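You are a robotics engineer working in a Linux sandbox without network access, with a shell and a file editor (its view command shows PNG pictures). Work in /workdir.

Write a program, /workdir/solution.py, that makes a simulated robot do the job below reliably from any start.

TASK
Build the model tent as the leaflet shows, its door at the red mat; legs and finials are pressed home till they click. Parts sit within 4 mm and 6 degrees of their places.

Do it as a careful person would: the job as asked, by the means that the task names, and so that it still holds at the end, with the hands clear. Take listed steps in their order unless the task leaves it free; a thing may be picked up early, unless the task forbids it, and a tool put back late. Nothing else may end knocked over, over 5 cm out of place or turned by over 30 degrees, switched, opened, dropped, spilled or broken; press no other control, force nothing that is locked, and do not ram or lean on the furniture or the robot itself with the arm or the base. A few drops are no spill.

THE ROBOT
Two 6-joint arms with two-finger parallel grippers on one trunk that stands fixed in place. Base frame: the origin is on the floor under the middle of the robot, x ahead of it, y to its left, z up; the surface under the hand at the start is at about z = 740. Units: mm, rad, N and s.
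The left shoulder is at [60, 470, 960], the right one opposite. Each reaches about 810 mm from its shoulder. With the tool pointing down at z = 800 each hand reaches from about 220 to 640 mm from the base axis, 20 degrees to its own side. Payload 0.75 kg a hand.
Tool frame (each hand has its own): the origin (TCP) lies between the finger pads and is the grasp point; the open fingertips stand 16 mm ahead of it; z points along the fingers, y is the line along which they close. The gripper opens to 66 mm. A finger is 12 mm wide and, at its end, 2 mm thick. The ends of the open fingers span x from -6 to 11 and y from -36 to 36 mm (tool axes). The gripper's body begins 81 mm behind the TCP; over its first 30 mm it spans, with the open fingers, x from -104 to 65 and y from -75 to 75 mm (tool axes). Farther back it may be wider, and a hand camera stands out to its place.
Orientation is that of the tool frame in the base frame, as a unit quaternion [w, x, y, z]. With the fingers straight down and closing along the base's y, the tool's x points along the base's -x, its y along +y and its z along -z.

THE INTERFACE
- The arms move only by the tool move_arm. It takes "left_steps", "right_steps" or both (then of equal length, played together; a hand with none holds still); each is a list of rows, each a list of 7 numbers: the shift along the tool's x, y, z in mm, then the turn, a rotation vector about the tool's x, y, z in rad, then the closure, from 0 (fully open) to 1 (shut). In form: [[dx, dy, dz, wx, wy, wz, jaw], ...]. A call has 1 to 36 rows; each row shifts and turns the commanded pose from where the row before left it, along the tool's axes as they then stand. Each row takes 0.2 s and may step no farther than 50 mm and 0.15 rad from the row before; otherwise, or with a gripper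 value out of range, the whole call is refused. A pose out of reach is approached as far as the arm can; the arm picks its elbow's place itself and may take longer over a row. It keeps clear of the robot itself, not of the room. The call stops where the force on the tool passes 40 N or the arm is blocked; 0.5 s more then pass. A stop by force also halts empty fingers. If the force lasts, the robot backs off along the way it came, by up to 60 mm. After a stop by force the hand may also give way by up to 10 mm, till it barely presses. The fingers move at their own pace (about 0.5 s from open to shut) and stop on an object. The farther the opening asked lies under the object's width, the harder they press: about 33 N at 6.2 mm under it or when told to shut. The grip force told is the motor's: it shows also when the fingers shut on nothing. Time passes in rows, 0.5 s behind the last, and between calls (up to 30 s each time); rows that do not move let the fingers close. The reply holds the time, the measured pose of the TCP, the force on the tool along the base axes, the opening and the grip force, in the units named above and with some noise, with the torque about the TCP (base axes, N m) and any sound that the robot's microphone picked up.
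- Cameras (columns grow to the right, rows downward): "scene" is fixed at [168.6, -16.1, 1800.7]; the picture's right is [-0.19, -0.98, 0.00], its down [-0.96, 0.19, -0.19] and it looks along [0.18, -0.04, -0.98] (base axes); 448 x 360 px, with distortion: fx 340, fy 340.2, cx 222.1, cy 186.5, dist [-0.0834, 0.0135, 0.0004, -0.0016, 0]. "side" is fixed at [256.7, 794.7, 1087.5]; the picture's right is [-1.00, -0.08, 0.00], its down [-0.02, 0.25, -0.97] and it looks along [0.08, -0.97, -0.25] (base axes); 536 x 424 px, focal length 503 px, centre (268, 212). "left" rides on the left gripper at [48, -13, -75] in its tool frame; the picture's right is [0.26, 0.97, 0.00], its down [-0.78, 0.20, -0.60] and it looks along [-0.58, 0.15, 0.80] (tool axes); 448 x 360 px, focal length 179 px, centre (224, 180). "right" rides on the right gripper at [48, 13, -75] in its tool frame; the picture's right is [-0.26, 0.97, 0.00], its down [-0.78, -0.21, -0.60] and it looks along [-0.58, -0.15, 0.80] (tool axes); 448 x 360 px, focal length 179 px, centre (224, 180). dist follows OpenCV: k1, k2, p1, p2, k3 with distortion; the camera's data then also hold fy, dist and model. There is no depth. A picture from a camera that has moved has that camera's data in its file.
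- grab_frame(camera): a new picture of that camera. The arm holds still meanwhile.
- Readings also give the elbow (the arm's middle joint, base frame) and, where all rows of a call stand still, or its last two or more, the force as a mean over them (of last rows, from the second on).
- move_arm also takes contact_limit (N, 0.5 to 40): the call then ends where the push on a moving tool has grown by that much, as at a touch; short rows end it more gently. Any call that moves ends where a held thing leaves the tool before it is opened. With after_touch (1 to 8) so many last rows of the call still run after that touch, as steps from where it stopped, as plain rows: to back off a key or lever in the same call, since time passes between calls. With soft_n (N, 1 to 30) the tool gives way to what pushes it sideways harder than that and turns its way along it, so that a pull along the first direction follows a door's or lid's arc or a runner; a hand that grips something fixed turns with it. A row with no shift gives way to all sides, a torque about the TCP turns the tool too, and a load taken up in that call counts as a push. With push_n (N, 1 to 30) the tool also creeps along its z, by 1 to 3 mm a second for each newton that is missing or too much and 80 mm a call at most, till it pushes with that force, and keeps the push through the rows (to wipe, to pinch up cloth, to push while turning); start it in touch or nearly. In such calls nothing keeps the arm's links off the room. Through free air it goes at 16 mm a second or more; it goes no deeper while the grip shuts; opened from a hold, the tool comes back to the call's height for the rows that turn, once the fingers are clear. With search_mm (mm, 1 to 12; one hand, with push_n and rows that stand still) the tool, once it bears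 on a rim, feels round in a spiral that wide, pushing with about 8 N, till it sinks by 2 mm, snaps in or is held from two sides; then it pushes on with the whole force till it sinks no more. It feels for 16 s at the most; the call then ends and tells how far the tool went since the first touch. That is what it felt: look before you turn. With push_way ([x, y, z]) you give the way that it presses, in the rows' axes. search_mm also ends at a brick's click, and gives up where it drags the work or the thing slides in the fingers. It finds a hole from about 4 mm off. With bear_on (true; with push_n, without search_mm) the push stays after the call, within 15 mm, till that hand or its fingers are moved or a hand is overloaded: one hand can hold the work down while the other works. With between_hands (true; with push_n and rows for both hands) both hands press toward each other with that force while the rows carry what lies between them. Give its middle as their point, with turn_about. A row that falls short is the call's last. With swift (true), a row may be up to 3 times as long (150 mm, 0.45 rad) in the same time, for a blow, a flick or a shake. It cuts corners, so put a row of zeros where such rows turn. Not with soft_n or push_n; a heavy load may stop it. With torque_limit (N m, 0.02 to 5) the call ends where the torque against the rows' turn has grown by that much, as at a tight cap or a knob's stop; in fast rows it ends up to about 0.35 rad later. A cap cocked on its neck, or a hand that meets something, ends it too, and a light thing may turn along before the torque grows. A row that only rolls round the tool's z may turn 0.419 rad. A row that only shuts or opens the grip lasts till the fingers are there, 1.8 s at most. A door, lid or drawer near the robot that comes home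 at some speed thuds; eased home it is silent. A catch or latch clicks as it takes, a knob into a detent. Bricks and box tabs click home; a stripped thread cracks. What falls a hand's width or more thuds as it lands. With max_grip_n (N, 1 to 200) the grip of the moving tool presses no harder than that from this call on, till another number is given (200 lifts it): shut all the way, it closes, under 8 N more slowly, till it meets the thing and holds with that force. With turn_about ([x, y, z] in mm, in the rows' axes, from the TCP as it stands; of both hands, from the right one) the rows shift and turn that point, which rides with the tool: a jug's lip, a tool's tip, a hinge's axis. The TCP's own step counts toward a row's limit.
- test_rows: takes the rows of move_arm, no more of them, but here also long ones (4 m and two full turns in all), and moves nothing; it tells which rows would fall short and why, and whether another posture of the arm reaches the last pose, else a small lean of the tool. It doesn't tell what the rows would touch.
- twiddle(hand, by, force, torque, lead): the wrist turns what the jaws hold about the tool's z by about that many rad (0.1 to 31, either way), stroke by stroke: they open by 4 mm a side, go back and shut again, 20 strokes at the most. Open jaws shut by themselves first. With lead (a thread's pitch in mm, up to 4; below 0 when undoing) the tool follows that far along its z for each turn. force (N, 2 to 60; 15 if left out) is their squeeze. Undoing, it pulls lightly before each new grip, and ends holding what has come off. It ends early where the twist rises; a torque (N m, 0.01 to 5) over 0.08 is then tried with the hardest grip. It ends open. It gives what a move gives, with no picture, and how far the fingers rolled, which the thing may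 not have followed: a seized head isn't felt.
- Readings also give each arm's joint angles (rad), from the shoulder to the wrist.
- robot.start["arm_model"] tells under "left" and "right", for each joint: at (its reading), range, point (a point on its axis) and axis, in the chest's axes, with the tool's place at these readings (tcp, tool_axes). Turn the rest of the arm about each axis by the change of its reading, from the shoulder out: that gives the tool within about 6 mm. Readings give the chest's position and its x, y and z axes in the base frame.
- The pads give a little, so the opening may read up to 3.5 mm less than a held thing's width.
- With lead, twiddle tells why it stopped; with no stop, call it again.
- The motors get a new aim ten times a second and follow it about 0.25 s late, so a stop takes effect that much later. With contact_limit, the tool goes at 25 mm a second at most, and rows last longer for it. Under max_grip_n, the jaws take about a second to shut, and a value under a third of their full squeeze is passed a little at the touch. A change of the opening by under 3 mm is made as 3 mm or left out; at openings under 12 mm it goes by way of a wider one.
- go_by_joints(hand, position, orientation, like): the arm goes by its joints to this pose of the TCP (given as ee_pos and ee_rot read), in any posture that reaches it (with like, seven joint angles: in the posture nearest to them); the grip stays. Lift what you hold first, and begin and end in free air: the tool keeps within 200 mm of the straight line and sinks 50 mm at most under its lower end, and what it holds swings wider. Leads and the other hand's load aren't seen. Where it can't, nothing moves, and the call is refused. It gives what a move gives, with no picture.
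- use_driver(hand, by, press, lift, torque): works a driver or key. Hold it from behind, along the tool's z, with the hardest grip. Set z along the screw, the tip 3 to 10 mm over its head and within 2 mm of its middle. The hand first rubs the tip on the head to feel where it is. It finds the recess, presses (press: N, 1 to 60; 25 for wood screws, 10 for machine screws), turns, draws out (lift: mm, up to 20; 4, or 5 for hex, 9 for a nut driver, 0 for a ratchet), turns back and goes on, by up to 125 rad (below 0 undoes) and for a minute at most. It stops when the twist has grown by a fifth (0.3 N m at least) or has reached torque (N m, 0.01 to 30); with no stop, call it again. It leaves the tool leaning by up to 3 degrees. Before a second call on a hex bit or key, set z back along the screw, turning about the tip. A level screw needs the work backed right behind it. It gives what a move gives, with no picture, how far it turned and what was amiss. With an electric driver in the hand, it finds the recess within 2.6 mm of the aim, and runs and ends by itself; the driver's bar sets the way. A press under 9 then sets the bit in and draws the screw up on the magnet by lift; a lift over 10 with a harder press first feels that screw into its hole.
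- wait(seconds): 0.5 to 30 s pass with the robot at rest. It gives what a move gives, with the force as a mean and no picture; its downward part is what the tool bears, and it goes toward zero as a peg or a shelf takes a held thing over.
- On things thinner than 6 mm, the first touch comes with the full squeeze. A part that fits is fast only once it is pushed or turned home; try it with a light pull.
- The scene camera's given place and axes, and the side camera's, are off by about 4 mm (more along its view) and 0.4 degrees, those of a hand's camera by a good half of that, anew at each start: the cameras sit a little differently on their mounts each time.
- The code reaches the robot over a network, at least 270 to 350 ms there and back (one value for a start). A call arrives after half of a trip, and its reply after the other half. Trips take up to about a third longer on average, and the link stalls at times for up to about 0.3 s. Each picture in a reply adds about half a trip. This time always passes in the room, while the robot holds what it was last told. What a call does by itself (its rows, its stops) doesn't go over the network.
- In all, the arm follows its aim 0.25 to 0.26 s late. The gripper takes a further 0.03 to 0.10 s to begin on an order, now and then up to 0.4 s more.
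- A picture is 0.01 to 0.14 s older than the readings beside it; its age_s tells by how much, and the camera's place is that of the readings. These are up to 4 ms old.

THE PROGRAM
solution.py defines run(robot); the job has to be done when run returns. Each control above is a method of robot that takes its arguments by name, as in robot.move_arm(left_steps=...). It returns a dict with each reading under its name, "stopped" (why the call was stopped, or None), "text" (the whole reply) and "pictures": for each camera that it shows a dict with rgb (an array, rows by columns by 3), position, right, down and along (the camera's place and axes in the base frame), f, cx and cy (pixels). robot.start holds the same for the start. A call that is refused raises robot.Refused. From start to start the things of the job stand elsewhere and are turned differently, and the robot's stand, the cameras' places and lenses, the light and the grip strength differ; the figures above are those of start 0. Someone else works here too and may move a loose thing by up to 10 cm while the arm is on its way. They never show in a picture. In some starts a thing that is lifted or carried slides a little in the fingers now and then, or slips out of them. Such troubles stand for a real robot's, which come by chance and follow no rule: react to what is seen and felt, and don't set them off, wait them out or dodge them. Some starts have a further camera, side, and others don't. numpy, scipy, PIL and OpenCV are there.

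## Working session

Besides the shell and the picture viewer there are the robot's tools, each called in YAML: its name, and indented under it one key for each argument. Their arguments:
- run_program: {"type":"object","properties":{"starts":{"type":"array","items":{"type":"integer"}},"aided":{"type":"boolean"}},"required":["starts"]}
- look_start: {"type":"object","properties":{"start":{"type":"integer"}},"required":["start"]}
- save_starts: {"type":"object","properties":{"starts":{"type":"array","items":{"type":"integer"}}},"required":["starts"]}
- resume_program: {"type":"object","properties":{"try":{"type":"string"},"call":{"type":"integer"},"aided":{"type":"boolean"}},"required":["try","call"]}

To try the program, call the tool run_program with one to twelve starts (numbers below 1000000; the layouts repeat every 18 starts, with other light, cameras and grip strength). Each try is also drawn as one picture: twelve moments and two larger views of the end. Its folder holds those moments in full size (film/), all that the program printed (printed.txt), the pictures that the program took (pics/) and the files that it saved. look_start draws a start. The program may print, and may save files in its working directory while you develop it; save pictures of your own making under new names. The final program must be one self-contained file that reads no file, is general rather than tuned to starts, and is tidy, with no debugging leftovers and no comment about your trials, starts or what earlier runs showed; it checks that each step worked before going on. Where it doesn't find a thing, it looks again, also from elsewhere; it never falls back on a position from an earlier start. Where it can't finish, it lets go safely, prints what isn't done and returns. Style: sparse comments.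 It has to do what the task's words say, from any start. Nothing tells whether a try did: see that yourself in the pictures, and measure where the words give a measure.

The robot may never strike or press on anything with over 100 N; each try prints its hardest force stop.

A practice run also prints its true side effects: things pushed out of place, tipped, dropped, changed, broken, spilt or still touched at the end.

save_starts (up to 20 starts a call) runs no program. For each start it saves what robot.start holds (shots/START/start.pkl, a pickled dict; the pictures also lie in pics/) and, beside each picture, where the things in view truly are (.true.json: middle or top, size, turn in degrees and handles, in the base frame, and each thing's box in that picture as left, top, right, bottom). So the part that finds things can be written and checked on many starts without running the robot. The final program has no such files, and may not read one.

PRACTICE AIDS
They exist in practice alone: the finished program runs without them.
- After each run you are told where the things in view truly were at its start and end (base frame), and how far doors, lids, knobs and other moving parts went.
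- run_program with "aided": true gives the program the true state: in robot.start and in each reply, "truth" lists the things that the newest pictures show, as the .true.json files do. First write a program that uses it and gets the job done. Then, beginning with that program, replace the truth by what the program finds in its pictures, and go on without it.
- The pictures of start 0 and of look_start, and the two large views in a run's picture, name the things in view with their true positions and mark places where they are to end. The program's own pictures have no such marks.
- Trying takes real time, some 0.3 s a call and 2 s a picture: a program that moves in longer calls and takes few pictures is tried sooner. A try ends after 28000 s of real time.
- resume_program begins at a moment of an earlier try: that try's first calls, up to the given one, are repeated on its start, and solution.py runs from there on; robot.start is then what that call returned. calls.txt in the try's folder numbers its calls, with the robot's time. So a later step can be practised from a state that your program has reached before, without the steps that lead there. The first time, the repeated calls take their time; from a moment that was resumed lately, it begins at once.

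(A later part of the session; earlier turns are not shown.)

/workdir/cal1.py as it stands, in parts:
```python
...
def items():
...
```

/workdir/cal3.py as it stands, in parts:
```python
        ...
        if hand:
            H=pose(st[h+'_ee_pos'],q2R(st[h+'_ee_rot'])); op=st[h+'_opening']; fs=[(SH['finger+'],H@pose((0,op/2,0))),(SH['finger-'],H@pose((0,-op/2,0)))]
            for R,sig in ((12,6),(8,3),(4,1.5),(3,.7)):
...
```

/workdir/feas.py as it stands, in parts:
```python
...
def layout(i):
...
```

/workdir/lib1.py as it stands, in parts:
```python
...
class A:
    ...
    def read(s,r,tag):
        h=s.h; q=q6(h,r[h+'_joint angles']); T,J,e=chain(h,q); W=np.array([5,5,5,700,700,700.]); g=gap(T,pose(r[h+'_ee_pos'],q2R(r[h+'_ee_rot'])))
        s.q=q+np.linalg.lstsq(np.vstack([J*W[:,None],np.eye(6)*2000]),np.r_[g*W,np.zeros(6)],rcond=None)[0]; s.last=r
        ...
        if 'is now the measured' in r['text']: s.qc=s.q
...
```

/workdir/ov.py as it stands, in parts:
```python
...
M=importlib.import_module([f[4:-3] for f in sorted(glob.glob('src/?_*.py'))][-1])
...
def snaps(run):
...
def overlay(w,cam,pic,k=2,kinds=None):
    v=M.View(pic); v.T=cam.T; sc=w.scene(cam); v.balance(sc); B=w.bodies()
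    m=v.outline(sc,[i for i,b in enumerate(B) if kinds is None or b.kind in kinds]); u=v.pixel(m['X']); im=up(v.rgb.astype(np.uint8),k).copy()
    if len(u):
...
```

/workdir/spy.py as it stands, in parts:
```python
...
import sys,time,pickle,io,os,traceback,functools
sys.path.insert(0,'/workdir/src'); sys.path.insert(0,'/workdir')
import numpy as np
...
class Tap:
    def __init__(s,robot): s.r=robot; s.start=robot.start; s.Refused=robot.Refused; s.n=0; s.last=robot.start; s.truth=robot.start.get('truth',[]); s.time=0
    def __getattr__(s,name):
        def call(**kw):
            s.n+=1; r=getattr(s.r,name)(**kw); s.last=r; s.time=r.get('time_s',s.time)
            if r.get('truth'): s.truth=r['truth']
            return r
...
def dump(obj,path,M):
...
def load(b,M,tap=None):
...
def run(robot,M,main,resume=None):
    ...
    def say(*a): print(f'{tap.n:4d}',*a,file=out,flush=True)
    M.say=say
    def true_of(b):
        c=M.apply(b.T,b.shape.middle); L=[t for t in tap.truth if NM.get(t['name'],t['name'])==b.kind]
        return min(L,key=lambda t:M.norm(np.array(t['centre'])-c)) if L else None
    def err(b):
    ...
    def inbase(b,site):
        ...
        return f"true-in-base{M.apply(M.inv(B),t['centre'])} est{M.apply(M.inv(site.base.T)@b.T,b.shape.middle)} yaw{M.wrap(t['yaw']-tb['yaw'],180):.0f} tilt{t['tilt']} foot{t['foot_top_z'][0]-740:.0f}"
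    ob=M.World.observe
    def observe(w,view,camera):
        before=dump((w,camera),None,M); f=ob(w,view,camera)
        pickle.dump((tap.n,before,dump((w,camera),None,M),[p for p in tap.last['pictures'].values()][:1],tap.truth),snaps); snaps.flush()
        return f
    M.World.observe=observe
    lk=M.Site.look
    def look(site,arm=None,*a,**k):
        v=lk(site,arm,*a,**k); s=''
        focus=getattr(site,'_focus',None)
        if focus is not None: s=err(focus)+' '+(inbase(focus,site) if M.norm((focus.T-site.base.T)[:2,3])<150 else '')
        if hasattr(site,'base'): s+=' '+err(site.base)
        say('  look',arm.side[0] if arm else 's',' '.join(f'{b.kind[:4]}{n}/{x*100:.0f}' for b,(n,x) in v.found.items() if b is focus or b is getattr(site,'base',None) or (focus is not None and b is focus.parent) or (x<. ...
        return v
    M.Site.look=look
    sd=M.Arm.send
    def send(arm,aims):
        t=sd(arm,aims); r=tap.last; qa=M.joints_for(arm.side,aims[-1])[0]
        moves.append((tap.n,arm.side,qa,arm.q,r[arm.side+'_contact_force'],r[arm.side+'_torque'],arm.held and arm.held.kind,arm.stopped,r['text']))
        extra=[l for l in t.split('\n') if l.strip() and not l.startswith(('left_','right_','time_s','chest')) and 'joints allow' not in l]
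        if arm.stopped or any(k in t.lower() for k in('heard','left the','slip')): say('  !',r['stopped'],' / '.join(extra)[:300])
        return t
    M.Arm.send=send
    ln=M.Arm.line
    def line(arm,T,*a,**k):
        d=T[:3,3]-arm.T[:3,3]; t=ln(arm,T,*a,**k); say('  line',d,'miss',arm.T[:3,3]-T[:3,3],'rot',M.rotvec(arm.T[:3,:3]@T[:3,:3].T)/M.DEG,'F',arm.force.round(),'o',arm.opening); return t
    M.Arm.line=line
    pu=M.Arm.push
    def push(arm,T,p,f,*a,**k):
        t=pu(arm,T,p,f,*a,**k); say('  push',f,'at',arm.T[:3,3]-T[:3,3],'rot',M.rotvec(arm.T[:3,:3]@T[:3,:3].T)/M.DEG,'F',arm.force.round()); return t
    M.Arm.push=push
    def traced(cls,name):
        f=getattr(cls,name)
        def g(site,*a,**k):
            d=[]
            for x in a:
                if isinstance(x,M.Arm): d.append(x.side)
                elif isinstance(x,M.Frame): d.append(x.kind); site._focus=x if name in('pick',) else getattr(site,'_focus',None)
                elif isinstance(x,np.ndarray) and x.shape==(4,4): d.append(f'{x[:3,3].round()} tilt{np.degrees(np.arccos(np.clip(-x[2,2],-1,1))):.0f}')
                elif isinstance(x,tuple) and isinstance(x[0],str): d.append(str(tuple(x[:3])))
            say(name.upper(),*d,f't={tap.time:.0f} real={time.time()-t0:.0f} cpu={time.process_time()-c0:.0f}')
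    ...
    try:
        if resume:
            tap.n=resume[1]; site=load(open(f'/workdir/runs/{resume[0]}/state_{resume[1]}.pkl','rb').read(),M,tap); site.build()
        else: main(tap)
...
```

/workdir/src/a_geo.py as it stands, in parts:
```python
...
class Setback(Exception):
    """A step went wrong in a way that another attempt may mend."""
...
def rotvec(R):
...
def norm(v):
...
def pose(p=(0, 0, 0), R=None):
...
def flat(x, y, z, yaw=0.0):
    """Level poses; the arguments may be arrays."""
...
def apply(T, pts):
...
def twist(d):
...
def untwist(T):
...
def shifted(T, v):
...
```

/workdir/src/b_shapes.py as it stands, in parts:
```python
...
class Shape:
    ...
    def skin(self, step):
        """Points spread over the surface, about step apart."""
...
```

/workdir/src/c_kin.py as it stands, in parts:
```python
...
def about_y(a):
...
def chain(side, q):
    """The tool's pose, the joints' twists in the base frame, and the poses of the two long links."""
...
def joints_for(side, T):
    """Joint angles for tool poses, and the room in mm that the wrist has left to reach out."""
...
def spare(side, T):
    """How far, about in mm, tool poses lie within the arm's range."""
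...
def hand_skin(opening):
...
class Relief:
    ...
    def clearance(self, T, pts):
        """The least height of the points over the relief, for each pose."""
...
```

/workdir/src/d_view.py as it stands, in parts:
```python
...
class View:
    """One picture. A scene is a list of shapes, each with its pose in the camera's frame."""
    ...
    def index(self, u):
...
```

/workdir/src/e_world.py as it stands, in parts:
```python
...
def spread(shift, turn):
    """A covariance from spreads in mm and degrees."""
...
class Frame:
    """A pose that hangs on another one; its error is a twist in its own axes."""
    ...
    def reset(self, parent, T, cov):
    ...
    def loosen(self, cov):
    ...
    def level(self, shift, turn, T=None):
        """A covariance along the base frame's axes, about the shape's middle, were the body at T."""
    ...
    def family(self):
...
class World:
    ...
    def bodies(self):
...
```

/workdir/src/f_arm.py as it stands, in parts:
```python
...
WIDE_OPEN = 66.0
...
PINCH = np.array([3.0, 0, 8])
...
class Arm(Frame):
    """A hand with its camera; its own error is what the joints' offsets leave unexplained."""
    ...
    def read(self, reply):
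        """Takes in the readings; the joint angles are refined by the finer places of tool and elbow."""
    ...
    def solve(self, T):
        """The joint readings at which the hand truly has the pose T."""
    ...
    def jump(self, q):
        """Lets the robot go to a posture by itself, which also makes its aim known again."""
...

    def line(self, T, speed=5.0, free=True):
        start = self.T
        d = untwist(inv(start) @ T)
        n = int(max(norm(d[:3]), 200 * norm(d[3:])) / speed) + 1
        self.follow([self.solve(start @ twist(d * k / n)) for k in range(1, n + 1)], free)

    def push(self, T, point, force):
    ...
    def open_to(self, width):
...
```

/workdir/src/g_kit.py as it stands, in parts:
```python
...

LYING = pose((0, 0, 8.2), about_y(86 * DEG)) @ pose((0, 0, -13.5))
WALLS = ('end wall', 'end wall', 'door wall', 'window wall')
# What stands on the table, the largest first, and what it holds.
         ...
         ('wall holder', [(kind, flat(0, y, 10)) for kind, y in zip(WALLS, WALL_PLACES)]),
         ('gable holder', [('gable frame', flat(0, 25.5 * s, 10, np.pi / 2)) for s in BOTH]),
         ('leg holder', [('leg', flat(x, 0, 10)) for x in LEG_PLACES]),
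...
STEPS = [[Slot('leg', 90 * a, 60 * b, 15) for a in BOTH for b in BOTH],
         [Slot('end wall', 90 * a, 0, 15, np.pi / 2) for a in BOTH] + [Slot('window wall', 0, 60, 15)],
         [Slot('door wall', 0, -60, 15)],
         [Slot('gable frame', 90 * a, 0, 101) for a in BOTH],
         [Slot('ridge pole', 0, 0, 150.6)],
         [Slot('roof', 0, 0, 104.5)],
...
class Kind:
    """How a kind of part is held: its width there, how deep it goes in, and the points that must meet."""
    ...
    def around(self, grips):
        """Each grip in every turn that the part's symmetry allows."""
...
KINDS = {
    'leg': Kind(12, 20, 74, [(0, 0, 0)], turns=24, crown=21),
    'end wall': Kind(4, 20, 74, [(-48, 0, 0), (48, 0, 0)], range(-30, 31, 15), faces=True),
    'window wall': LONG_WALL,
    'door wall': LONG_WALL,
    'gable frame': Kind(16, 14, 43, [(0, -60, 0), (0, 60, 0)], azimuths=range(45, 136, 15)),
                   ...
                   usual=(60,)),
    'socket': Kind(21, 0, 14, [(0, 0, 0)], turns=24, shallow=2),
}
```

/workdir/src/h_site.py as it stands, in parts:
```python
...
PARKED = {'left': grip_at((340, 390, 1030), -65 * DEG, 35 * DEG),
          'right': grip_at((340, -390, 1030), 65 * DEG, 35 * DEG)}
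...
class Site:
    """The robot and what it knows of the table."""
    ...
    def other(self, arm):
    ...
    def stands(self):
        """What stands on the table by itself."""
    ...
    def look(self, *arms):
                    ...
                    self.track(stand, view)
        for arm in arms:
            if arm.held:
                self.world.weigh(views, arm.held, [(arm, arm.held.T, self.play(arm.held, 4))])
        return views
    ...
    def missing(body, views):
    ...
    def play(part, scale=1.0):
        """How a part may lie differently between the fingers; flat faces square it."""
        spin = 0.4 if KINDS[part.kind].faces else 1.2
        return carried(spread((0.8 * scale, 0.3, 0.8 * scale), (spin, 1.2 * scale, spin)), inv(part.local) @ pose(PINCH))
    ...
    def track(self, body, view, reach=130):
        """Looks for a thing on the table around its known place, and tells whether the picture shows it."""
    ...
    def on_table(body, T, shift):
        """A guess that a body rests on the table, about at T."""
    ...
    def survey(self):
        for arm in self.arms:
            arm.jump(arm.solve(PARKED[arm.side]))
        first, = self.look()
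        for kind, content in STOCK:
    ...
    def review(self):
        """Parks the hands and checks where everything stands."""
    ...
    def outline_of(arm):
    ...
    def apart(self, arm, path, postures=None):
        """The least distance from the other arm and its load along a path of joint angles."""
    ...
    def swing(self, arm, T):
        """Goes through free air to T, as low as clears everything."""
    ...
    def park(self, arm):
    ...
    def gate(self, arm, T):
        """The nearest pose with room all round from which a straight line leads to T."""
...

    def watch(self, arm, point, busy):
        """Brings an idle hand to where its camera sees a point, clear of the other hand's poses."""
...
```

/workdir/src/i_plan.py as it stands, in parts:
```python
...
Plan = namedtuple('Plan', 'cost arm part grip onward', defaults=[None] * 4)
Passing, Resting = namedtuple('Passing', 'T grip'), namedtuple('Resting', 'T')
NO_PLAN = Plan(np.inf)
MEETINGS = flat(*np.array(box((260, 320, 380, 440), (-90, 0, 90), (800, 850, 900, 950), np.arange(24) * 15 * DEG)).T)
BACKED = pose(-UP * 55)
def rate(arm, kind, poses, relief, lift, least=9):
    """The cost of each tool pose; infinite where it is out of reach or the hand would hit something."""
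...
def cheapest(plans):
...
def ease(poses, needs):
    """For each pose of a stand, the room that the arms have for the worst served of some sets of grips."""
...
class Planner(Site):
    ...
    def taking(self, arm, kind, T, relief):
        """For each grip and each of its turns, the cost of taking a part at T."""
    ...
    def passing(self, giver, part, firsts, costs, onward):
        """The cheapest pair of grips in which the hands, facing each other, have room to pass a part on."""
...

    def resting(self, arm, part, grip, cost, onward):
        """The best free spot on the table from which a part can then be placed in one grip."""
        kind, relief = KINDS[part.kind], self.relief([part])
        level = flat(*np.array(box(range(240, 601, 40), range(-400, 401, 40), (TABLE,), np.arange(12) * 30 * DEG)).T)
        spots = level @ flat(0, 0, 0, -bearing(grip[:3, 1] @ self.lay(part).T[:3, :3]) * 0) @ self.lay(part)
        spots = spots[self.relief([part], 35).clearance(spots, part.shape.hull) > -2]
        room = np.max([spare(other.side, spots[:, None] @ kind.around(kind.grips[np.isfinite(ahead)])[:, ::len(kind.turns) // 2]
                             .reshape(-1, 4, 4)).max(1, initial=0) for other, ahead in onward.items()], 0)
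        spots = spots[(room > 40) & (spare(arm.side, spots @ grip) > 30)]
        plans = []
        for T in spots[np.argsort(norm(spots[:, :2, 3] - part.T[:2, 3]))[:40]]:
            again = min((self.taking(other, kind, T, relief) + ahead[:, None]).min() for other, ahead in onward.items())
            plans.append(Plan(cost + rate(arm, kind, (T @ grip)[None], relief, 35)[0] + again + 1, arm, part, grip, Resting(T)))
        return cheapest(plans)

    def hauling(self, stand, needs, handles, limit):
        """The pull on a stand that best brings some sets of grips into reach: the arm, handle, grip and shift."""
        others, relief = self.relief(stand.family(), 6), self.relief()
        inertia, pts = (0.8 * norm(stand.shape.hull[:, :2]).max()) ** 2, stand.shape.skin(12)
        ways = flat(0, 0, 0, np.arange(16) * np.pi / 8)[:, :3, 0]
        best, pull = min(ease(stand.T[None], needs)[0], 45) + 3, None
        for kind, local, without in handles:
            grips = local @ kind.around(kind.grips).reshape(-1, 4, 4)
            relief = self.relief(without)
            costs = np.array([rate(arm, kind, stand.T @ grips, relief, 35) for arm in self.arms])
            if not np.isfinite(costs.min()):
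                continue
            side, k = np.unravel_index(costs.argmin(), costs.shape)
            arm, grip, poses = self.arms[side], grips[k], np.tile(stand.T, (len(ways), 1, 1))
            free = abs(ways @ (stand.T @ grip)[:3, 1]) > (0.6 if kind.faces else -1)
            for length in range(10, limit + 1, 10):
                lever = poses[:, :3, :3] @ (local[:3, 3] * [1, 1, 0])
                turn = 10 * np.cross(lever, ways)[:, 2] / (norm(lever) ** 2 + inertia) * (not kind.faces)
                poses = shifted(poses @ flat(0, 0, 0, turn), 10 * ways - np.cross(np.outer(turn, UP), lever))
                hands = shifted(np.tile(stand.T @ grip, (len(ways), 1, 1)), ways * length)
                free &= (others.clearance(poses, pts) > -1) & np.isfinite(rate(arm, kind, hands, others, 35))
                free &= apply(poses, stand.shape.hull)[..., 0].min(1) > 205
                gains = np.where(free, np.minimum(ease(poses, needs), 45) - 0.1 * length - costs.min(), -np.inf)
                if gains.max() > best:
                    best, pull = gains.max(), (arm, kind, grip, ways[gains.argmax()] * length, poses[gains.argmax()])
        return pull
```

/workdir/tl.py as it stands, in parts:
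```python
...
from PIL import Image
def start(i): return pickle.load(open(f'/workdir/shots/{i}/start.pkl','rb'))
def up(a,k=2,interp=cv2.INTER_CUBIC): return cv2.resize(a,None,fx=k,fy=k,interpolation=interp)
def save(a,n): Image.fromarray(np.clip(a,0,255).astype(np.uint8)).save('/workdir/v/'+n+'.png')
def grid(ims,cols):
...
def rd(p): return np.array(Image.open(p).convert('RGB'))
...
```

```bash
cd /workdir; rm src/i_build.py; python - <<'E'
p='src/i_plan.py'; s=open(p).read()
s=s[:s.index("    def resting(self")]+'''    def resting(self, arm, part, grip, cost, onward):
        """The best free spot on the table from which a part can then be placed in one grip."""
        kind, relief, pts = KINDS[part.kind], self.relief([part]), part.shape.skin(12)
        spots = SPOTS @ RESTING[part.kind]
        spots = spots[(self.relief([part], 35).clearance(spots, pts) > -2) & (apply(spots, pts)[..., 0].min(1) > 230)
                      & (spare(arm.side, spots @ grip) > 30)]
        room = np.zeros(len(spots))
        for taker, ahead in onward.items():
            grips = kind.around(kind.grips[ahead < ahead.min() + 1.5])[:, ::len(kind.turns) // 2].reshape(-1, 4, 4)
            room = np.maximum(room, spare(taker.side, spots[:, None] @ grips).max(1, initial=0))
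        spots, plans = spots[room > 40], []
        for T in spots[np.argsort(norm(spots[:, :2, 3] - part.T[:2, 3]))[:60]]:
            down = rate(arm, kind, (T @ grip)[None], relief, 35)[0]
            again = min((self.taking(taker, kind, T, relief) + ahead[:, None]).min() for taker, ahead in onward.items())
            plans.append(Plan(cost + down + again + 1, arm, part, grip, Resting(T)))
        return cheapest(plans)

    def hauling(self, stand, needs, handles, limit):
        """The pull on a stand that best brings some sets of grips into reach, if any helps."""
        others, pts = self.relief(stand.family(), 6), stand.shape.skin(12)
        inertia = (0.8 * norm(stand.shape.hull[:, :2]).max()) ** 2
        ways = flat(0, 0, 0, np.arange(16) * np.pi / 8)[:, :3, 0]
        best, pull = min(ease(stand.T[None], needs)[0], 45), None
        for kind, local, without in handles:
            grips, relief = local @ kind.around(kind.grips).reshape(-1, 4, 4), self.relief(without)
            costs = np.array([rate(arm, kind, stand.T @ grips, relief, 35) for arm in self.arms])
            if not np.isfinite(costs.min()):
                continue
            side, k = np.unravel_index(costs.argmin(), costs.shape)
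            arm, hand, poses = self.arms[side], stand.T @ grips[k], np.tile(stand.T, (len(ways), 1, 1))
            # A wall would slide along its slot.
            free = abs(ways @ hand[:3, 1]) >= (0.6 if kind.width < 5 else 0)
            for length in range(10, int(limit) + 1, 10):
                lever = poses[:, :3, :3] @ (local[:3, 3] * [1, 1, 0])
                turn = 10 * np.cross(lever, ways)[:, 2] / (norm(lever) ** 2 + inertia)
                poses = shifted(poses @ flat(0, 0, 0, turn), 10 * ways - np.cross(np.outer(turn, UP), lever))
                hands = shifted(np.tile(hand, (len(ways), 1, 1)), ways * length)
                free &= (others.clearance(poses, pts) > -1) & np.isfinite(rate(arm, kind, hands, others, 35))
                free &= apply(poses, stand.shape.hull)[..., 0].min(1) > min(apply(stand.T, pts)[:, 0].min(), 215)
                if not free.any():
                    break
                gains = np.minimum(ease(poses[free], needs), 45) - 0.1 * length - costs.min() - 2
                if gains.max() > best:
                    best, way = gains.max(), np.flatnonzero(free)[gains.argmax()]
                    pull = Pull(arm, kind, grips[k], ways[way] * length, poses[way])
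        return pull
'''
s=s.replace("NO_PLAN = Plan(np.inf)\n","Pull = namedtuple('Pull', 'arm kind grip shift T')\nNO_PLAN = Plan(np.inf)\nSPOTS = flat(*np.array(box(range(240, 601, 40), range(-400, 401, 40), (TABLE,), np.arange(12) * 30 * DEG)).T)\n")
open(p,'w').write(s)
p='src/g_kit.py'; s=open(p).read()
s=s.replace("LYING = pose((0, 0, 8.2), about_y(86 * DEG)) @ pose((0, 0, -13.5))\n","""# How parts rest on the bare table.
RESTING = {'finial': pose((0, 0, 8.15), about_y(85 * DEG)) @ pose(-UP * 13.5), 'ridge pole': pose(), 'roof': pose()}
""")
s=s.replace("""    'socket': Kind(21, 0, 14, [(0, 0, 0)], turns=24, shallow=2),
}""","""}
RAIL = Kind(12, 0, 10.5, [(0, 0, 0)], faces=True)""")
open(p,'w').write(s)
p='src/f_arm.py'; s=open(p).read()
s=s.replace('''    def line(self, T, speed=5.0, free=True):
        start = self.T
        d = untwist(inv(start) @ T)
        n = int(max(norm(d[:3]), 200 * norm(d[3:])) / speed) + 1
        self.follow([self.solve(start @ twist(d * k / n)) for k in range(1, n + 1)], free)
''','''    def line(self, *corners, speed=5.0, free=True):
        path = []
        for start, end in zip((self.T,) + corners, corners):
            d = untwist(inv(start) @ end)
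            n = int(max(norm(d[:3]), 200 * norm(d[3:])) / speed) + 1
            path += [self.solve(start @ twist(d * k / n)) for k in range(1, n + 1)]
        self.follow(path, free)
''')
open(p,'w').write(s)
p='src/h_site.py'; s=open(p).read()
s=s.replace("""        for arm in arms:
            if arm.held:
                self.world.weigh(views, arm.held,""","""        for arm in self.arms:
            if arm.held and arms:
                self.world.weigh(views, arm.held,""")
s=s.replace("spin = 0.4 if KINDS[part.kind].faces else 1.2","spin = 0.4 if KINDS[part.kind].faces else 1 + 0.4 * scale")
s=s.replace("    def watch(self","""    def rise(self, arm):
        \"\"\"Lifts a hand clear of what is around it.\"\"\"
        arm.line(shifted(arm.T, UP * 22), self.gate(arm, shifted(arm.T, UP * 30)))

    def watch(self""")
open(p,'w').write(s)
E
cat > src/j_hand.py <<'E'
from i_plan import *
# ---------------------------------------------------------------- handling

# Shifts in mm and turns in degrees that are tried, one after another, on a part that doesn't go in.
NUDGES = [(0, 0, 0), (0, 0, 0), (1.3, 0, 0), (-1.3, 0, 0), (0, 1.3, 0), (0, -1.3, 0), (0, 0, 1.2), (0, 0, -1.2)]


class Moved(Setback):
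    """A thing has turned up elsewhere, so that the plan no longer holds."""


class Handler(Planner):
    def confirm(self, body, views):
        """Calls for a fresh look at the table, once, if the pictures don't show a body where it should be."""
        if self.missing(body, views) and body not in self.doubted:
            self.doubted.add(body)
            raise Setback(f'the {body.kind} is not where it was')

    def grasp(self, arm, body, kind, grip):
        """Closes the fingers on a body, correcting the way by sight."""
        in_air = body.parent in self.arms

        def goal(back):
            return body.T @ grip @ pose(-UP * back) if in_air else shifted(body.T @ grip, UP * back)

        def check():
            views = self.look(arm)
            self.confirm(body if in_air or body.parent is None else body.parent, views)
            off = untwist(inv(planned) @ goal(0))
            if norm(off[:3]) > 25 or norm(off[3:]) > 20 * DEG or spare(arm.side, goal(0)) < 2:
                raise Moved(f'the {body.kind} has moved')

        planned, arm.jaw = goal(0), 1 - kind.gap / WIDE_OPEN
        self.swing(arm, self.gate(arm, goal(55 if in_air else 45)))
        check()
        for back, enough in ((40, 6), (22, 2.5), (0, 1.3)):
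            for attempt in range(3):
                miss = apply(inv(goal(back)) @ arm.T, PINCH) - PINCH
                if norm(miss * [0.7, 1, 0.5]) < enough:
                    break
                arm.line(goal(back))
                if arm.stopped:
                    raise Setback('the hand met something')
                if attempt == 0:
                    check()
        arm.open_to(0)
        if not max(kind.width - 4.5, 1.3) < arm.opening < kind.width + 2:
            raise Setback(f'the fingers closed to {arm.opening:.0f} mm on the {body.kind}')
        self.doubted.clear()

    def attach(self, arm, part):
        """Closed fingers centre a part and turn it parallel to their pads."""
        local = inv(arm.T) @ part.T
        normal, axis = local[:3, 1] * np.sign(local[1, 1]), local[:3, 2]
        turn = np.cross(normal, NORTH) if KINDS[part.kind].faces else np.cross(NORTH, axis) * axis[1]
        local = pose(PINCH, rot(turn)) @ pose(-PINCH) @ local
        local[1, 3] = 0
        part.reset(arm, arm.T @ local, spread(0, 0))
        part.loosen(self.play(part))
        arm.held = part

    def let_go(self, arm, guess):
        part, arm.held = arm.held, None
        part.reset(*guess)
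        arm.open_to(KINDS[part.kind].gap)

    def pick(self, arm, part, grip):
        stand = part.parent
        self.park(self.other(arm))
        self.grasp(arm, part, KINDS[part.kind], grip)
        self.homes.setdefault(part, (stand, part.local))
        self.attach(arm, part)
        if stand:
            stand.loosen(stand.level((1, 1, 0), (0, 0, 0.5)))
        arm.line(shifted(arm.T, UP * 35))
        self.look(arm)

    def hand_over(self, giver, passing):
        part, taker = giver.held, self.other(giver)
        self.park(taker)
        self.swing(giver, passing.T @ inv(part.local))
        self.grasp(taker, part, KINDS[part.kind], passing.grip)
        self.attach(taker, part)
        giver.held = None
        giver.open_to(KINDS[part.kind].gap)
        giver.line(giver.T @ BACKED)
        self.park(giver)
        self.look(taker)

    def lay_down(self, arm, T):
        part = arm.held
        self.park(self.other(arm))
        self.swing(arm, self.gate(arm, shifted(T @ inv(part.local), UP * 30)))
        self.look(arm)
        arm.line(T @ inv(part.local), speed=4, free=False)
        self.let_go(arm, self.on_table(part, T, 3))
        self.rise(arm)
        self.look(arm)

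    def haul(self, stand, pull):
        arm = pull.arm
        self.park(self.other(arm))
        self.grasp(arm, stand, pull.kind, pull.grip)
        start, lag = arm.T, np.zeros(3)
        for _ in range(4):
            arm.line(shifted(start, pull.shift + lag), speed=4, free=False)
            miss = pull.shift - (arm.T - start)[:3, 3]
            if norm(miss) < 4 or arm.stopped:
                break
            lag = np.clip(lag + miss, [-35, -35, -6], [35, 35, 6])
        arm.line(arm.T, free=False)
        stand.reset(*self.on_table(stand, shifted(pull.T, -miss * [1, 1, 0]), 6))
        arm.open_to(pull.kind.gap)
        self.rise(arm)
        self.track(stand, self.look(arm)[0], 60)

    def seat(self, arm, stand, slot):
        """Sets the held part into its place on a stand, with the other hand's camera looking on."""
        part, watcher = arm.held, self.other(arm)
        kind = KINDS[part.kind]
        places = slot @ kind.turns
        costs = rate(arm, kind, stand.T @ places @ inv(part.local), self.relief(), kind.entry + 14, 0)
        place = nudged = places[costs.argmin()]

        def goal(height):
            return shifted(stand.T @ nudged @ inv(part.local), UP * height)

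        def check():
            self.confirm(stand, self.look(watcher, arm))
            if norm((goal(0) - arm.T)[:2, 3]) > 60 or spare(arm.side, goal(kind.entry + 5)) < 0:
                raise Moved(f'the {stand.kind} has moved')

        self.park(watcher)
        self.swing(arm, self.gate(arm, goal(kind.entry + 20)))
        self.watch(watcher, apply(stand.T @ place, kind.keys.mean(0) + UP * 15), [goal(kind.entry + 14), goal(0)])
        arm.heard = watcher.heard = ''
        for x, y, yaw in NUDGES:
            nudged = place @ flat(x, y, 0, yaw * DEG)
            self.line_up(arm, goal, check)
            if self.lower(arm, goal):
                break
            if arm.stopped:
                raise Setback(f'the {part.kind} met something hard')
            arm.line(goal(kind.entry + 14))
            part.loosen(self.play(part))
            stand.loosen(stand.level((0.5, 0.5, 0), (0, 0, 0.2)))
        else:
            raise Setback(f'the {part.kind} does not go in')
        clicks = kind.crown and stand is self.base
        clicked = self.press(arm, goal(0), stand.T @ place, (11, 15, 19) if clicks else (4,))
        grip = inv(part.local)
        self.let_go(arm, (stand, stand.T @ place, spread((0.7, 0.7, 1), 0.7)))
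        stand.loosen(stand.level((0.7, 0.7, 0), (0, 0, 0.3)))
        if clicks and not clicked:
            clicked = self.press_crown(arm, part, grip)
        self.rise(arm)
        self.world.weigh(self.look(watcher, arm), part, [(stand, part.T, spread(3, 4))])
        self.doubted.clear()
        if clicks:
            return clicked
        return norm(apply(part.local, kind.keys) - apply(place, kind.keys)).max() < 3.5 and part.local[2, 2] > 0.996

    def line_up(self, arm, goal, check):
        """Brings the held part over its place, in short steps that sink, since the joints stick least that way."""
        part = arm.held
        kind = KINDS[part.kind]
        check()
        if norm((goal(0) - arm.T)[:2, 3]) > 20:
            self.swing(arm, self.gate(arm, goal(kind.entry + 20)))
            check()
        for step, height in enumerate((14, 10, 6, 3, 12, 7, 3)):
            arm.line(goal(kind.entry + height), speed=4)
            if step in (0, 4):
                check()
            miss = apply(part.T, kind.keys) - apply(goal(0) @ part.local, kind.keys)
            if step and norm(miss[:, :2]).max() < (0.8 if height > 3 else 1.2):
                break

    @staticmethod
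    def lower(arm, goal):
        """Lets the held part down in stages, and tells whether it went in."""
        entry = KINDS[arm.held.kind].entry
        for height in np.linspace(entry - 5, 0, int(entry / 7) + 1):
            arm.line(goal(height), speed=3, free=False)
            if arm.stopped or (arm.T - goal(height))[2, 3] > (4.5 if height else 6):
                return False
        return True

    def press(self, arm, T, place, forces):
        """Presses down harder and harder until there is a click."""
        for force in forces:
            if self.clicked() or arm.stopped:
                break
            arm.push(T, place[:3, 3], -UP * force)
        return self.clicked()

    def clicked(self):
        return any('snap' in arm.heard for arm in self.arms)

    def press_crown(self, arm, part, grip):
        """Presses a part home from where it narrows, so that it can't slide between the fingers."""
        T = shifted(part.T @ grip, UP * KINDS[part.kind].crown)
        arm.line(shifted(T, UP * 4))
        arm.line(shifted(T, UP * 2), speed=2)
        arm.open_to(6.5)
        clicked = self.press(arm, shifted(T, -UP * 2), part.T, (14, 20, 26, 32))
        arm.line(arm.T, free=False)
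        arm.open_to(KINDS[part.kind].gap)
        return clicked
E
cat > src/k_build.py <<'E'
from j_hand import *
# ---------------------------------------------------------------- the job


class Builder(Handler):
    def __init__(self, robot):
        super().__init__(robot)
        self.filled, self.homes, self.hauled, self.doubted = {}, {}, {}, set()
        self.base, self.slot, self.demand = None, None, 8

    def open_slots(self, steps=1):
        left = [[slot for slot in step if slot not in self.filled] for step in STEPS]
        return sum([slots for slots in left if slots][:steps], [])

    def loose(self, name):
        return [body for body in self.world.bodies() if body.kind == name and body not in self.filled.values()]

    def bring_near(self):
        """Draws the base or a holder nearer if grips lack room, and tells whether it did."""
        slots = self.open_slots(len(STEPS))
        handles = [(RAIL, slot.T @ pose(EAST * k * (KINDS[slot.kind].keys[1, 0] - 20)), ())
                   for slot in slots if slot.kind in WALLS for k in (-1, 0, 1)]
        handles = handles or [(KINDS[part.kind], part.local, [part]) for part in self.filled.values()
                              if part.kind not in WALLS]
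        jobs = [(self.base, [slot.T @ KINDS[slot.kind].usual for slot in slots], handles, 250)]
        for holder in self.stands():
            parts = holder.family()[1:]
            if holder is not self.base and any(part.kind == slots[0].kind for part in parts):
                jobs.append((holder, [part.local @ KINDS[part.kind].usual for part in parts],
                             [(KINDS[part.kind], part.local, [part]) for part in parts], 40))
        for stand, needs, handles, limit in jobs:
            if ease(stand.T[None], needs)[0] < self.demand:
                pull = self.hauling(stand, needs, handles, min(limit - self.hauled.get(stand, 0), 120))
                if pull:
                    self.haul(stand, pull)
                    self.hauled[stand] = self.hauled.get(stand, 0) + norm(pull.shift)
                    return True
        return False

    def choose(self):
        """The hardest of the open places, and the plan for it."""
        slots = self.open_slots()
        offers = {name: list(self.offers(self.loose(name))) for name in {slot.kind for slot in slots}}
        plans = {slot: self.plan(slot, offers[slot.kind]) for slot in slots}
        slot = max(slots, key=lambda slot: plans[slot].cost)
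        return slot, plans[slot]

    def put_back(self, arm):
        stand, local = self.homes[arm.held]
        if stand:
            self.seat(arm, stand, local)
        else:
            self.lay_down(arm, local)

    def support(self, slot):
        """A place on the base; a finial goes where its pin has come to stand."""
        pins = [apply(part.local, UP * 64) for part in self.filled.values() if part.kind == 'gable frame']
        if slot.kind != 'finial':
            return slot.T
        return flat(*min(pins, key=lambda pin: abs(pin[0] - slot.x))[:2], slot.z)

    def advance(self):
        """Does the next thing: makes room, picks a part, passes it on, lays it down or seats it."""
        arm = next((arm for arm in self.arms if arm.held), None)
        if arm is None:
            if self.bring_near():
                return
            self.slot, plan = self.choose()
            if not np.isfinite(plan.cost):
                self.demand += 15
                raise Setback(f'no grip serves for the {self.slot.kind}')
            self.demand = 8
            return self.pick(plan.arm, plan.part, plan.grip)
        part = arm.held
        plan = self.plan(self.slot, list(self.offers([part])))
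        if not np.isfinite(plan.cost):
            self.put_back(arm)
            raise Setback(f'the {part.kind} does not reach its place in this grip')
        if isinstance(plan.onward, Passing):
            self.hand_over(arm, plan.onward)
        elif isinstance(plan.onward, Resting):
            self.lay_down(arm, plan.onward.T)
        elif self.seat(arm, self.base, self.support(self.slot)):
            self.filled[self.slot] = part
        else:
            raise Moved(f'the {part.kind} does not sit right')

    def recover(self, thorough):
        for arm in self.arms:
            if arm.held and arm.opening < 1.3:
                raise RuntimeError('dropped')
            if not arm.held and arm.jaw > 0.99:
                arm.open_to(arm.opening + 16)
            if self.relief(margin=8).clearance(arm.T, self.outline_of(arm)) < 6:
                self.rise(arm)
        if thorough:
            self.review()

    def build(self):
        if self.base is None:
            self.survey()
            self.base, = self.loose('base')
        patience = 12
        while self.open_slots() and patience > 0:
            try:
                self.advance()
            except Setback as setback:
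                print('Setback:', setback)
                patience -= 0.3 if isinstance(setback, Moved) else 1
                self.recover(not isinstance(setback, Moved))
        for arm in self.arms:
            self.park(arm)
E
python - <<'E'
p='/workdir/spy.py'; s=open(p).read()
a=s.index("    ob=M.World.observe"); b=s.index("    try:\n        if resume")
s=s[:a]+'''    ob=M.World.observe
    def observe(w,view):
        before=dump((w,view.camera),None,M); ob(w,view)
        if getattr(tap,'fake',0): return
        pickle.dump((tap.n,before,dump((w,view.camera),None,M),[tap.pics[getattr(view.camera.parent,'side','scene')]],tap.truth),snaps); snaps.flush()
    M.World.observe=observe
    lk=M.Site.look
    def look(site,*arms):
        vs=lk(site,*arms); s=''; base=getattr(site,'base',None)
        focus=getattr(site,'_focus',None)
        if focus is not None and focus.shape: s=inbase(focus,site) if focus is not base and M.norm((focus.T-base.T)[:2,3])<150 else err(focus)
        say('  look',*[getattr(v.camera.parent,'side','scene')[0]+':'+' '.join(f'{b.kind[:4]}{n}/{x*100:.0f}' for b,(n,x) in v.found.items() if b is focus or b is base or (focus is not None and b is focus.parent) or (x<.35 and n>25)) for v in vs],'|',s)
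        return vs
    M.Site.look=look
    we=M.World.weigh
    def weigh(w,views,body,guesses):
        T=body.T; r=we(w,views,body,guesses)
        if r: say('  WEIGH',body.kind,'moved',M.apply(body.T,body.shape.middle)-M.apply(T,body.shape.middle),'turn',M.rotvec(body.T[:3,:3]@T[:3,:3].T)/M.DEG,err(body))
        return r
    M.World.weigh=weigh
    sd=M.Arm.send
    def send(arm,aims):
        try: sd(arm,aims)
        finally:
            r=tap.last; t=r['text']; qa=M.joints_for(arm.side,aims[-1])[0]
            moves.append((tap.n,arm.side,qa,arm.q,r[arm.side+'_contact_force'],r[arm.side+'_torque'],arm.held and arm.held.kind,arm.stopped,t))
            extra=[l for l in t.split('\\n') if l.strip() and not l.startswith(('left_','right_','time_s','chest')) and 'joints allow' not in l]
            if arm.stopped or any(k in t.lower() for k in('heard','left the','slip')): say('  !',r['stopped'],' / '.join(extra)[:300])
    M.Arm.send=send
    ln=M.Arm.line
    def line(arm,*c,**k):
        T=c[-1]; d=T[:3,3]-arm.T[:3,3]; ln(arm,*c,**k); say('  line',d,'miss',arm.T[:3,3]-T[:3,3],'rot',M.rotvec(arm.T[:3,:3]@T[:3,:3].T)/M.DEG,'F',arm.force.round(),'o',arm.opening)
    M.Arm.line=line
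    pu=M.Arm.push
    def push(arm,T,p,f,*a,**k):
        pu(arm,T,p,f,*a,**k); say('  push',f[2],'at',arm.T[:3,3]-T[:3,3],'rot',M.rotvec(arm.T[:3,:3]@T[:3,:3].T)/M.DEG,'F',arm.force.round())
    M.Arm.push=push
    def traced(cls,name):
        f=getattr(cls,name)
        def g(site,*a,**k):
            d=[]
            for x in a:
                if isinstance(x,M.Arm): d.append(x.side)
                elif isinstance(x,M.Frame):
                    d.append(x.kind)
                    if name in('pick','haul','find'): site._focus=x
                elif isinstance(x,np.ndarray) and x.shape==(4,4): d.append(f'{x[:3,3].round()} tilt{np.degrees(np.arccos(np.clip(-x[2,2],-1,1))):.0f}')
                elif isinstance(x,M.Pull): d.append(f'{x.arm.side} {x.shift} grip {x.grip[:3,3]}')
                elif isinstance(x,tuple) and hasattr(x,'T'): d.append(f'{x.T[:3,3].round()}')
            say(name.upper(),*d,f't={tap.time:.0f} real={time.time()-t0:.0f} cpu={time.process_time()-c0:.0f}')
            try: return f(site,*a,**k)
            except M.Setback as e:
                if not hasattr(e,'told'): say('SETBACK in',name,e); e.told=1
                raise
        setattr(cls,name,g)
    for name in('pick','seat','swing','haul','hand_over','lay_down','recover','find','press_crown','review','choose','put_back'):
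        if hasattr(M.Builder,name): traced(M.Builder,name)
    ad=M.Builder.advance
    def advance(site):
        if not getattr(tap,'fake',0): open(f'state_{tap.n}.pkl','wb').write(dump(site,None,M))
        say('STATE')
        try: return ad(site)
        except M.Setback as e:
            if not hasattr(e,'told'): say('SETBACK',e)
            raise
    M.Builder.advance=advance
'''+s[b:]
s=s.replace("s.time=0\n","s.time=0; s.pics={}; s.fake=getattr(robot,'fake',0)\n").replace("            if r.get('truth')","            s.pics.update(r.get('pictures') or {})\n            if r.get('truth')")
s=s.replace("    M.say=say\n","    M.say=say\n    tap.say=say\n")
open(p,'w').write(s)
p='/workdir/ov.py'; s=open(p).read(); s=s.replace("M.View(pic)","M.View(pic,cam)"); open(p,'w').write(s)
E
cat > solution.py <<'E'
import sys; sys.path.insert(0,'/workdir')
import spy, k_build as M
def run(robot): spy.run(robot,M,lambda r: M.Builder(r).build())
E
cat > paper.py <<'E'
"""Kinematic dry run of the planner on a layout, no physics and no pictures."""
import sys,os,pickle,time; sys.path.insert(0,'/workdir/src'); sys.path.insert(0,'/workdir')
import spy, k_build as M, numpy as np
from k_build import *
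from feas import layout
i=int(sys.argv[1]); st=pickle.load(open(f'/workdir/shots/{i}/start.pkl','rb'))
class Fake:
    fake=1; Refused=ValueError
    def __init__(s): s.start=st
    def reply(s,side):
        a=s.b.world.arms[side]; q=s.q; T,_,(_,f)=chain(side,q)
        return {side+'_joint angles':np.insert(q*a.signs,2,0),side+'_ee_pos':T[:3,3],side+'_elbow':f[:3,3],side+'_contact_force':np.zeros(3),side+'_torque':np.zeros(3),side+'_opening':max(66*(1-a.jaw),s.width if a.jaw>.99 else 0),'stopped':None,'text':s.text}
    def go_by_joints(s,hand,like,**k): s.q=np.delete(like,2)*s.b.world.arms[hand].signs; s.text=''; return s.reply(hand)
    def move_arm(s,**k):
        side=list(k)[0][:-6]; a=s.b.world.arms[side]; s.q=getattr(a,'want',a.q); s.text='snap' if s.snap else ''; return s.reply(side)
r=Fake(); r.width=0; r.snap=0; worst=[]
fo=Arm.follow
def follow(a,path,free=True):
    a.want=path[-1]; b=r.b
    if len(path)>2:
        pts=b.outline_of(a); rel=b.relief(margin=0); P=np.array([chain(a.side,q)[0] for q in path]); c=rel.clearance(P,hand_skin(a.opening)).min(); ap=b.apart(a,path); sp=spare(a.side,P).min()
        if (c<-1 or ap<8 or sp<-1) and not r.hauling: M.say('  RISK clear %.0f apart %.0f spare %.0f'%(c,ap,sp)); worst.append(1)
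    fo(a,path,False)
Arm.follow=follow
pu=Arm.push
def push(a,*k): r.snap=1; pu(a,*k); r.snap=0
Arm.push=push
gr=Handler.grasp
def grasp(b,arm,body,kind,grip): r.width=kind.width-1; gr(b,arm,body,kind,grip); r.hauling=body.parent is None and body.kind not in KINDS
Handler.grasp=grasp; r.hauling=0
class V: found={}; camera=Frame(World(),None,pose(),np.eye(6))
def look(b,*a): r.hauling=0; return [V()]
Site.look=look; Site.track=lambda *a:True; World.weigh=lambda *a:False
def survey(b):
    for arm in b.arms: arm.jump(arm.solve(PARKED[arm.side]))
    sc=layout(i)
    for k,T in sorted(sc,key=lambda x:'holder' not in x[0]):
        par=[h for h in b.world.bodies() if 'holder' in h.kind and h.kind.split()[0] in k.split()]
        if k=='finial': T=flat(*apply(T,UP*13.5)[:2],740,FIN.pop())@RESTING[k]
        f=Frame(b.world,None,T,np.eye(6),k)
        if par and 'holder' not in k: f.reset(par[0],T,np.eye(6))
    Frame(b.world,None,flat(720,0,740),np.eye(6),'leaflet') if 0 else None
FIN=list(np.random.default_rng(i+int(sys.argv[2]) if len(sys.argv)>2 else i).uniform(0,6.28,2))
Site.survey=survey
def main(t): r.b=M.Builder(t); r.b.build(); print(i,'left',len(r.b.open_slots(9)),'risks',len(worst),end=' ')
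os.makedirs(f'/tmp/paper{i}',exist_ok=True); os.chdir(f'/tmp/paper{i}'); spy.run(r,M,main)
E
python paper.py 13; grep -v -E "look|line|STATE|push" /tmp/paper13/log.txt | cut -c1-90 | head -50
```

```text
13 left 0 risks 2 calls 272 time 0 real 16 cpu 18
   2 CHOOSE t=0 real=0 cpu=0
   2 PICK left leg [ 0. -0. 83.] tilt20 t=0 real=1 cpu=1
   2 SWING left [301.  64. 878.] tilt20 t=0 real=1 cpu=1
   8 SEAT left base [-90.  60.  15.] tilt180 t=0 real=1 cpu=1
   8 SWING left [533.  65. 878.] tilt20 t=0 real=1 cpu=1
   9 SWING right [539. -24. 848.] tilt50 t=0 real=1 cpu=1
  19 CHOOSE t=0 real=1 cpu=1
  19 PICK right leg [-1. -1. 82.] tilt10 t=0 real=1 cpu=1
  19 SWING left [ 339.  392. 1038.] tilt35 t=0 real=1 cpu=1
  21 SWING right [324. -58. 877.] tilt10 t=0 real=1 cpu=1
  26 SEAT right base [90. 60. 15.] tilt180 t=0 real=1 cpu=2
  26 SWING right [ 522. -114.  877.] tilt10 t=0 real=1 cpu=2
  27 SWING left [474.  -6. 874.] tilt50 t=0 real=2 cpu=2
  37 CHOOSE t=0 real=2 cpu=2
  37 PICK left leg [ 2. -1. 82.] tilt5 t=0 real=2 cpu=2
  37 SWING right [ 339. -392. 1038.] tilt35 t=0 real=2 cpu=2
  39 SWING left [308.  21. 877.] tilt5 t=0 real=2 cpu=2
  44 SEAT left base [-90. -60.  15.] tilt180 t=0 real=2 cpu=2
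  44 SWING left [415.  71. 877.] tilt5 t=0 real=2 cpu=2
  45 SWING right [408. -33. 823.] tilt65 t=0 real=2 cpu=2
  55 CHOOSE t=0 real=2 cpu=3
  55 PICK right leg [-2.  0. 82.] tilt5 t=0 real=2 cpu=3
  55 SWING left [ 339.  392. 1038.] tilt35 t=0 real=2 cpu=3
  57 SWING right [317. -16. 877.] tilt5 t=0 real=3 cpu=3
  62 SEAT right base [ 90. -60.  15.] tilt180 t=0 real=3 cpu=3
  62 SWING right [ 399. -105.  877.] tilt5 t=0 real=3 cpu=3
  63 SWING left [400.  13. 874.] tilt50 t=0 real=3 cpu=3
  73 CHOOSE t=0 real=3 cpu=4
  73 PICK right end wall [32. -0. 82.] tilt35 t=0 real=7 cpu=8
  73 SWING left [ 339.  392. 1038.] tilt35 t=0 real=7 cpu=8
  75 SWING right [ 437. -303.  877.] tilt35 t=0 real=7 cpu=8
  80 HAND_OVER right [260.  90. 800.] t=0 real=7 cpu=8
  80 SWING right [232.  74. 882.] tilt35 t=0 real=7 cpu=8
  82 SWING left [313. 121. 917.] tilt50 t=0 real=8 cpu=8
  86   RISK clear 125 apart 8 spare 60
  89   RISK clear 129 apart 8 spare 64
  90 SWING right [ 339. -392. 1038.] tilt35 t=0 real=8 cpu=8
  92 SEAT left base [-90.   0.  15.] tilt180 t=0 real=8 cpu=9
  92 SWING left [454.  85. 876.] tilt50 t=0 real=8 cpu=9
  94 SWING right [458. -49. 874.] tilt50 t=0 real=8 cpu=9
 104 CHOOSE t=0 real=8 cpu=9
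 104 PICK right window wall [21. -0. 83.] tilt25 t=0 real=8 cpu=9
 104 SWING left [ 339.  392. 1038.] tilt35 t=0 real=8 cpu=9
 106 SWING right [ 550. -281.  878.] tilt25 t=0 real=8 cpu=9
 111 SEAT right base [ 0. 60. 15.] tilt180 t=0 real=9 cpu=9
 111 SWING right [510. -46. 878.] tilt25 t=0 real=9 cpu=9
 112 SWING left [399.  53. 900.] tilt50 t=0 real=9 cpu=9
 122 CHOOSE t=0 real=9 cpu=10
 122 PICK right end wall [ 2.  0. 82.] tilt5 t=0 real=9 cpu=10
 122 SWING left [ 339.  392. 1038.] tilt35 t=0 real=9 cpu=10
```

```bash
cd /workdir; rm -f v/*; python - <<'E'
from tl import *
import glob
save(grid([rd('start0/pics/000_side.png'),cv2.resize(rd(sorted(glob.glob('runs/015_start14/film/*'))[6]),(640,424))],2),'a')
E
for i in 0 1 2 3 4 5 6 7 8; do python paper.py $i 2>&1 | tail -3 > /tmp/p$i.txt & python paper.py $((i+9)) 2>&1 | tail -3 > /tmp/p$((i+9)).txt; wait; done; for i in $(seq 0 17); do echo $(tail -1 /tmp/p$i.txt) $(grep -E "HAUL|HAND_OVER|LAY_DOWN|PUT_BACK|SETBACK" /tmp/paper$i/log.txt | awk '{print $2}' | sort | uniq -c | tr -s ' \n' ' '); done
```

```text
0 left 0 risks 0 calls 260 time 0 real 13 cpu 14
1 left 0 risks 2 calls 272 time 0 real 21 cpu 20 1 HAND_OVER
2 left 0 risks 5 calls 283 time 0 real 21 cpu 20 1 HAND_OVER 1 HAUL
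3 left 0 risks 3 calls 310 time 0 real 29 cpu 30 2 HAND_OVER 1 HAUL 1 PUT_BACK 1 SETBACK
4 left 6 risks 3 calls 164 time 0 real 10 cpu 10 1 HAND_OVER 12 SETBACK
5 left 3 risks 0 calls 351 time 0 real 24 cpu 23 12 LAY_DOWN 12 PUT_BACK 12 SETBACK
6 left 1 risks 0 calls 250 time 0 real 15 cpu 14 1 HAUL 12 SETBACK
7 left 0 risks 4 calls 271 time 0 real 19 cpu 19 1 HAND_OVER
8 left 10 risks 0 calls 86 time 0 real 13 cpu 13 1 HAUL 12 SETBACK
9 left 0 risks 1 calls 272 time 0 real 18 cpu 19 1 HAND_OVER
10 left 0 risks 4 calls 273 time 0 real 20 cpu 20 1 HAND_OVER
11 left 0 risks 4 calls 291 time 0 real 20 cpu 20 1 HAND_OVER 1 HAUL 1 LAY_DOWN
12 left 3 risks 1 calls 346 time 0 real 24 cpu 24 12 LAY_DOWN 12 PUT_BACK 12 SETBACK
13 left 0 risks 2 calls 272 time 0 real 17 cpu 18 1 HAND_OVER
14 left 0 risks 1 calls 263 time 0 real 20 cpu 21
15 left 1 risks 0 calls 242 time 0 real 17 cpu 17 12 SETBACK
16 left 0 risks 4 calls 271 time 0 real 16 cpu 16 1 HAND_OVER
17 left 0 risks 7 calls 338 time 0 real 23 cpu 25 2 HAND_OVER 2 HAUL 3 LAY_DOWN
```

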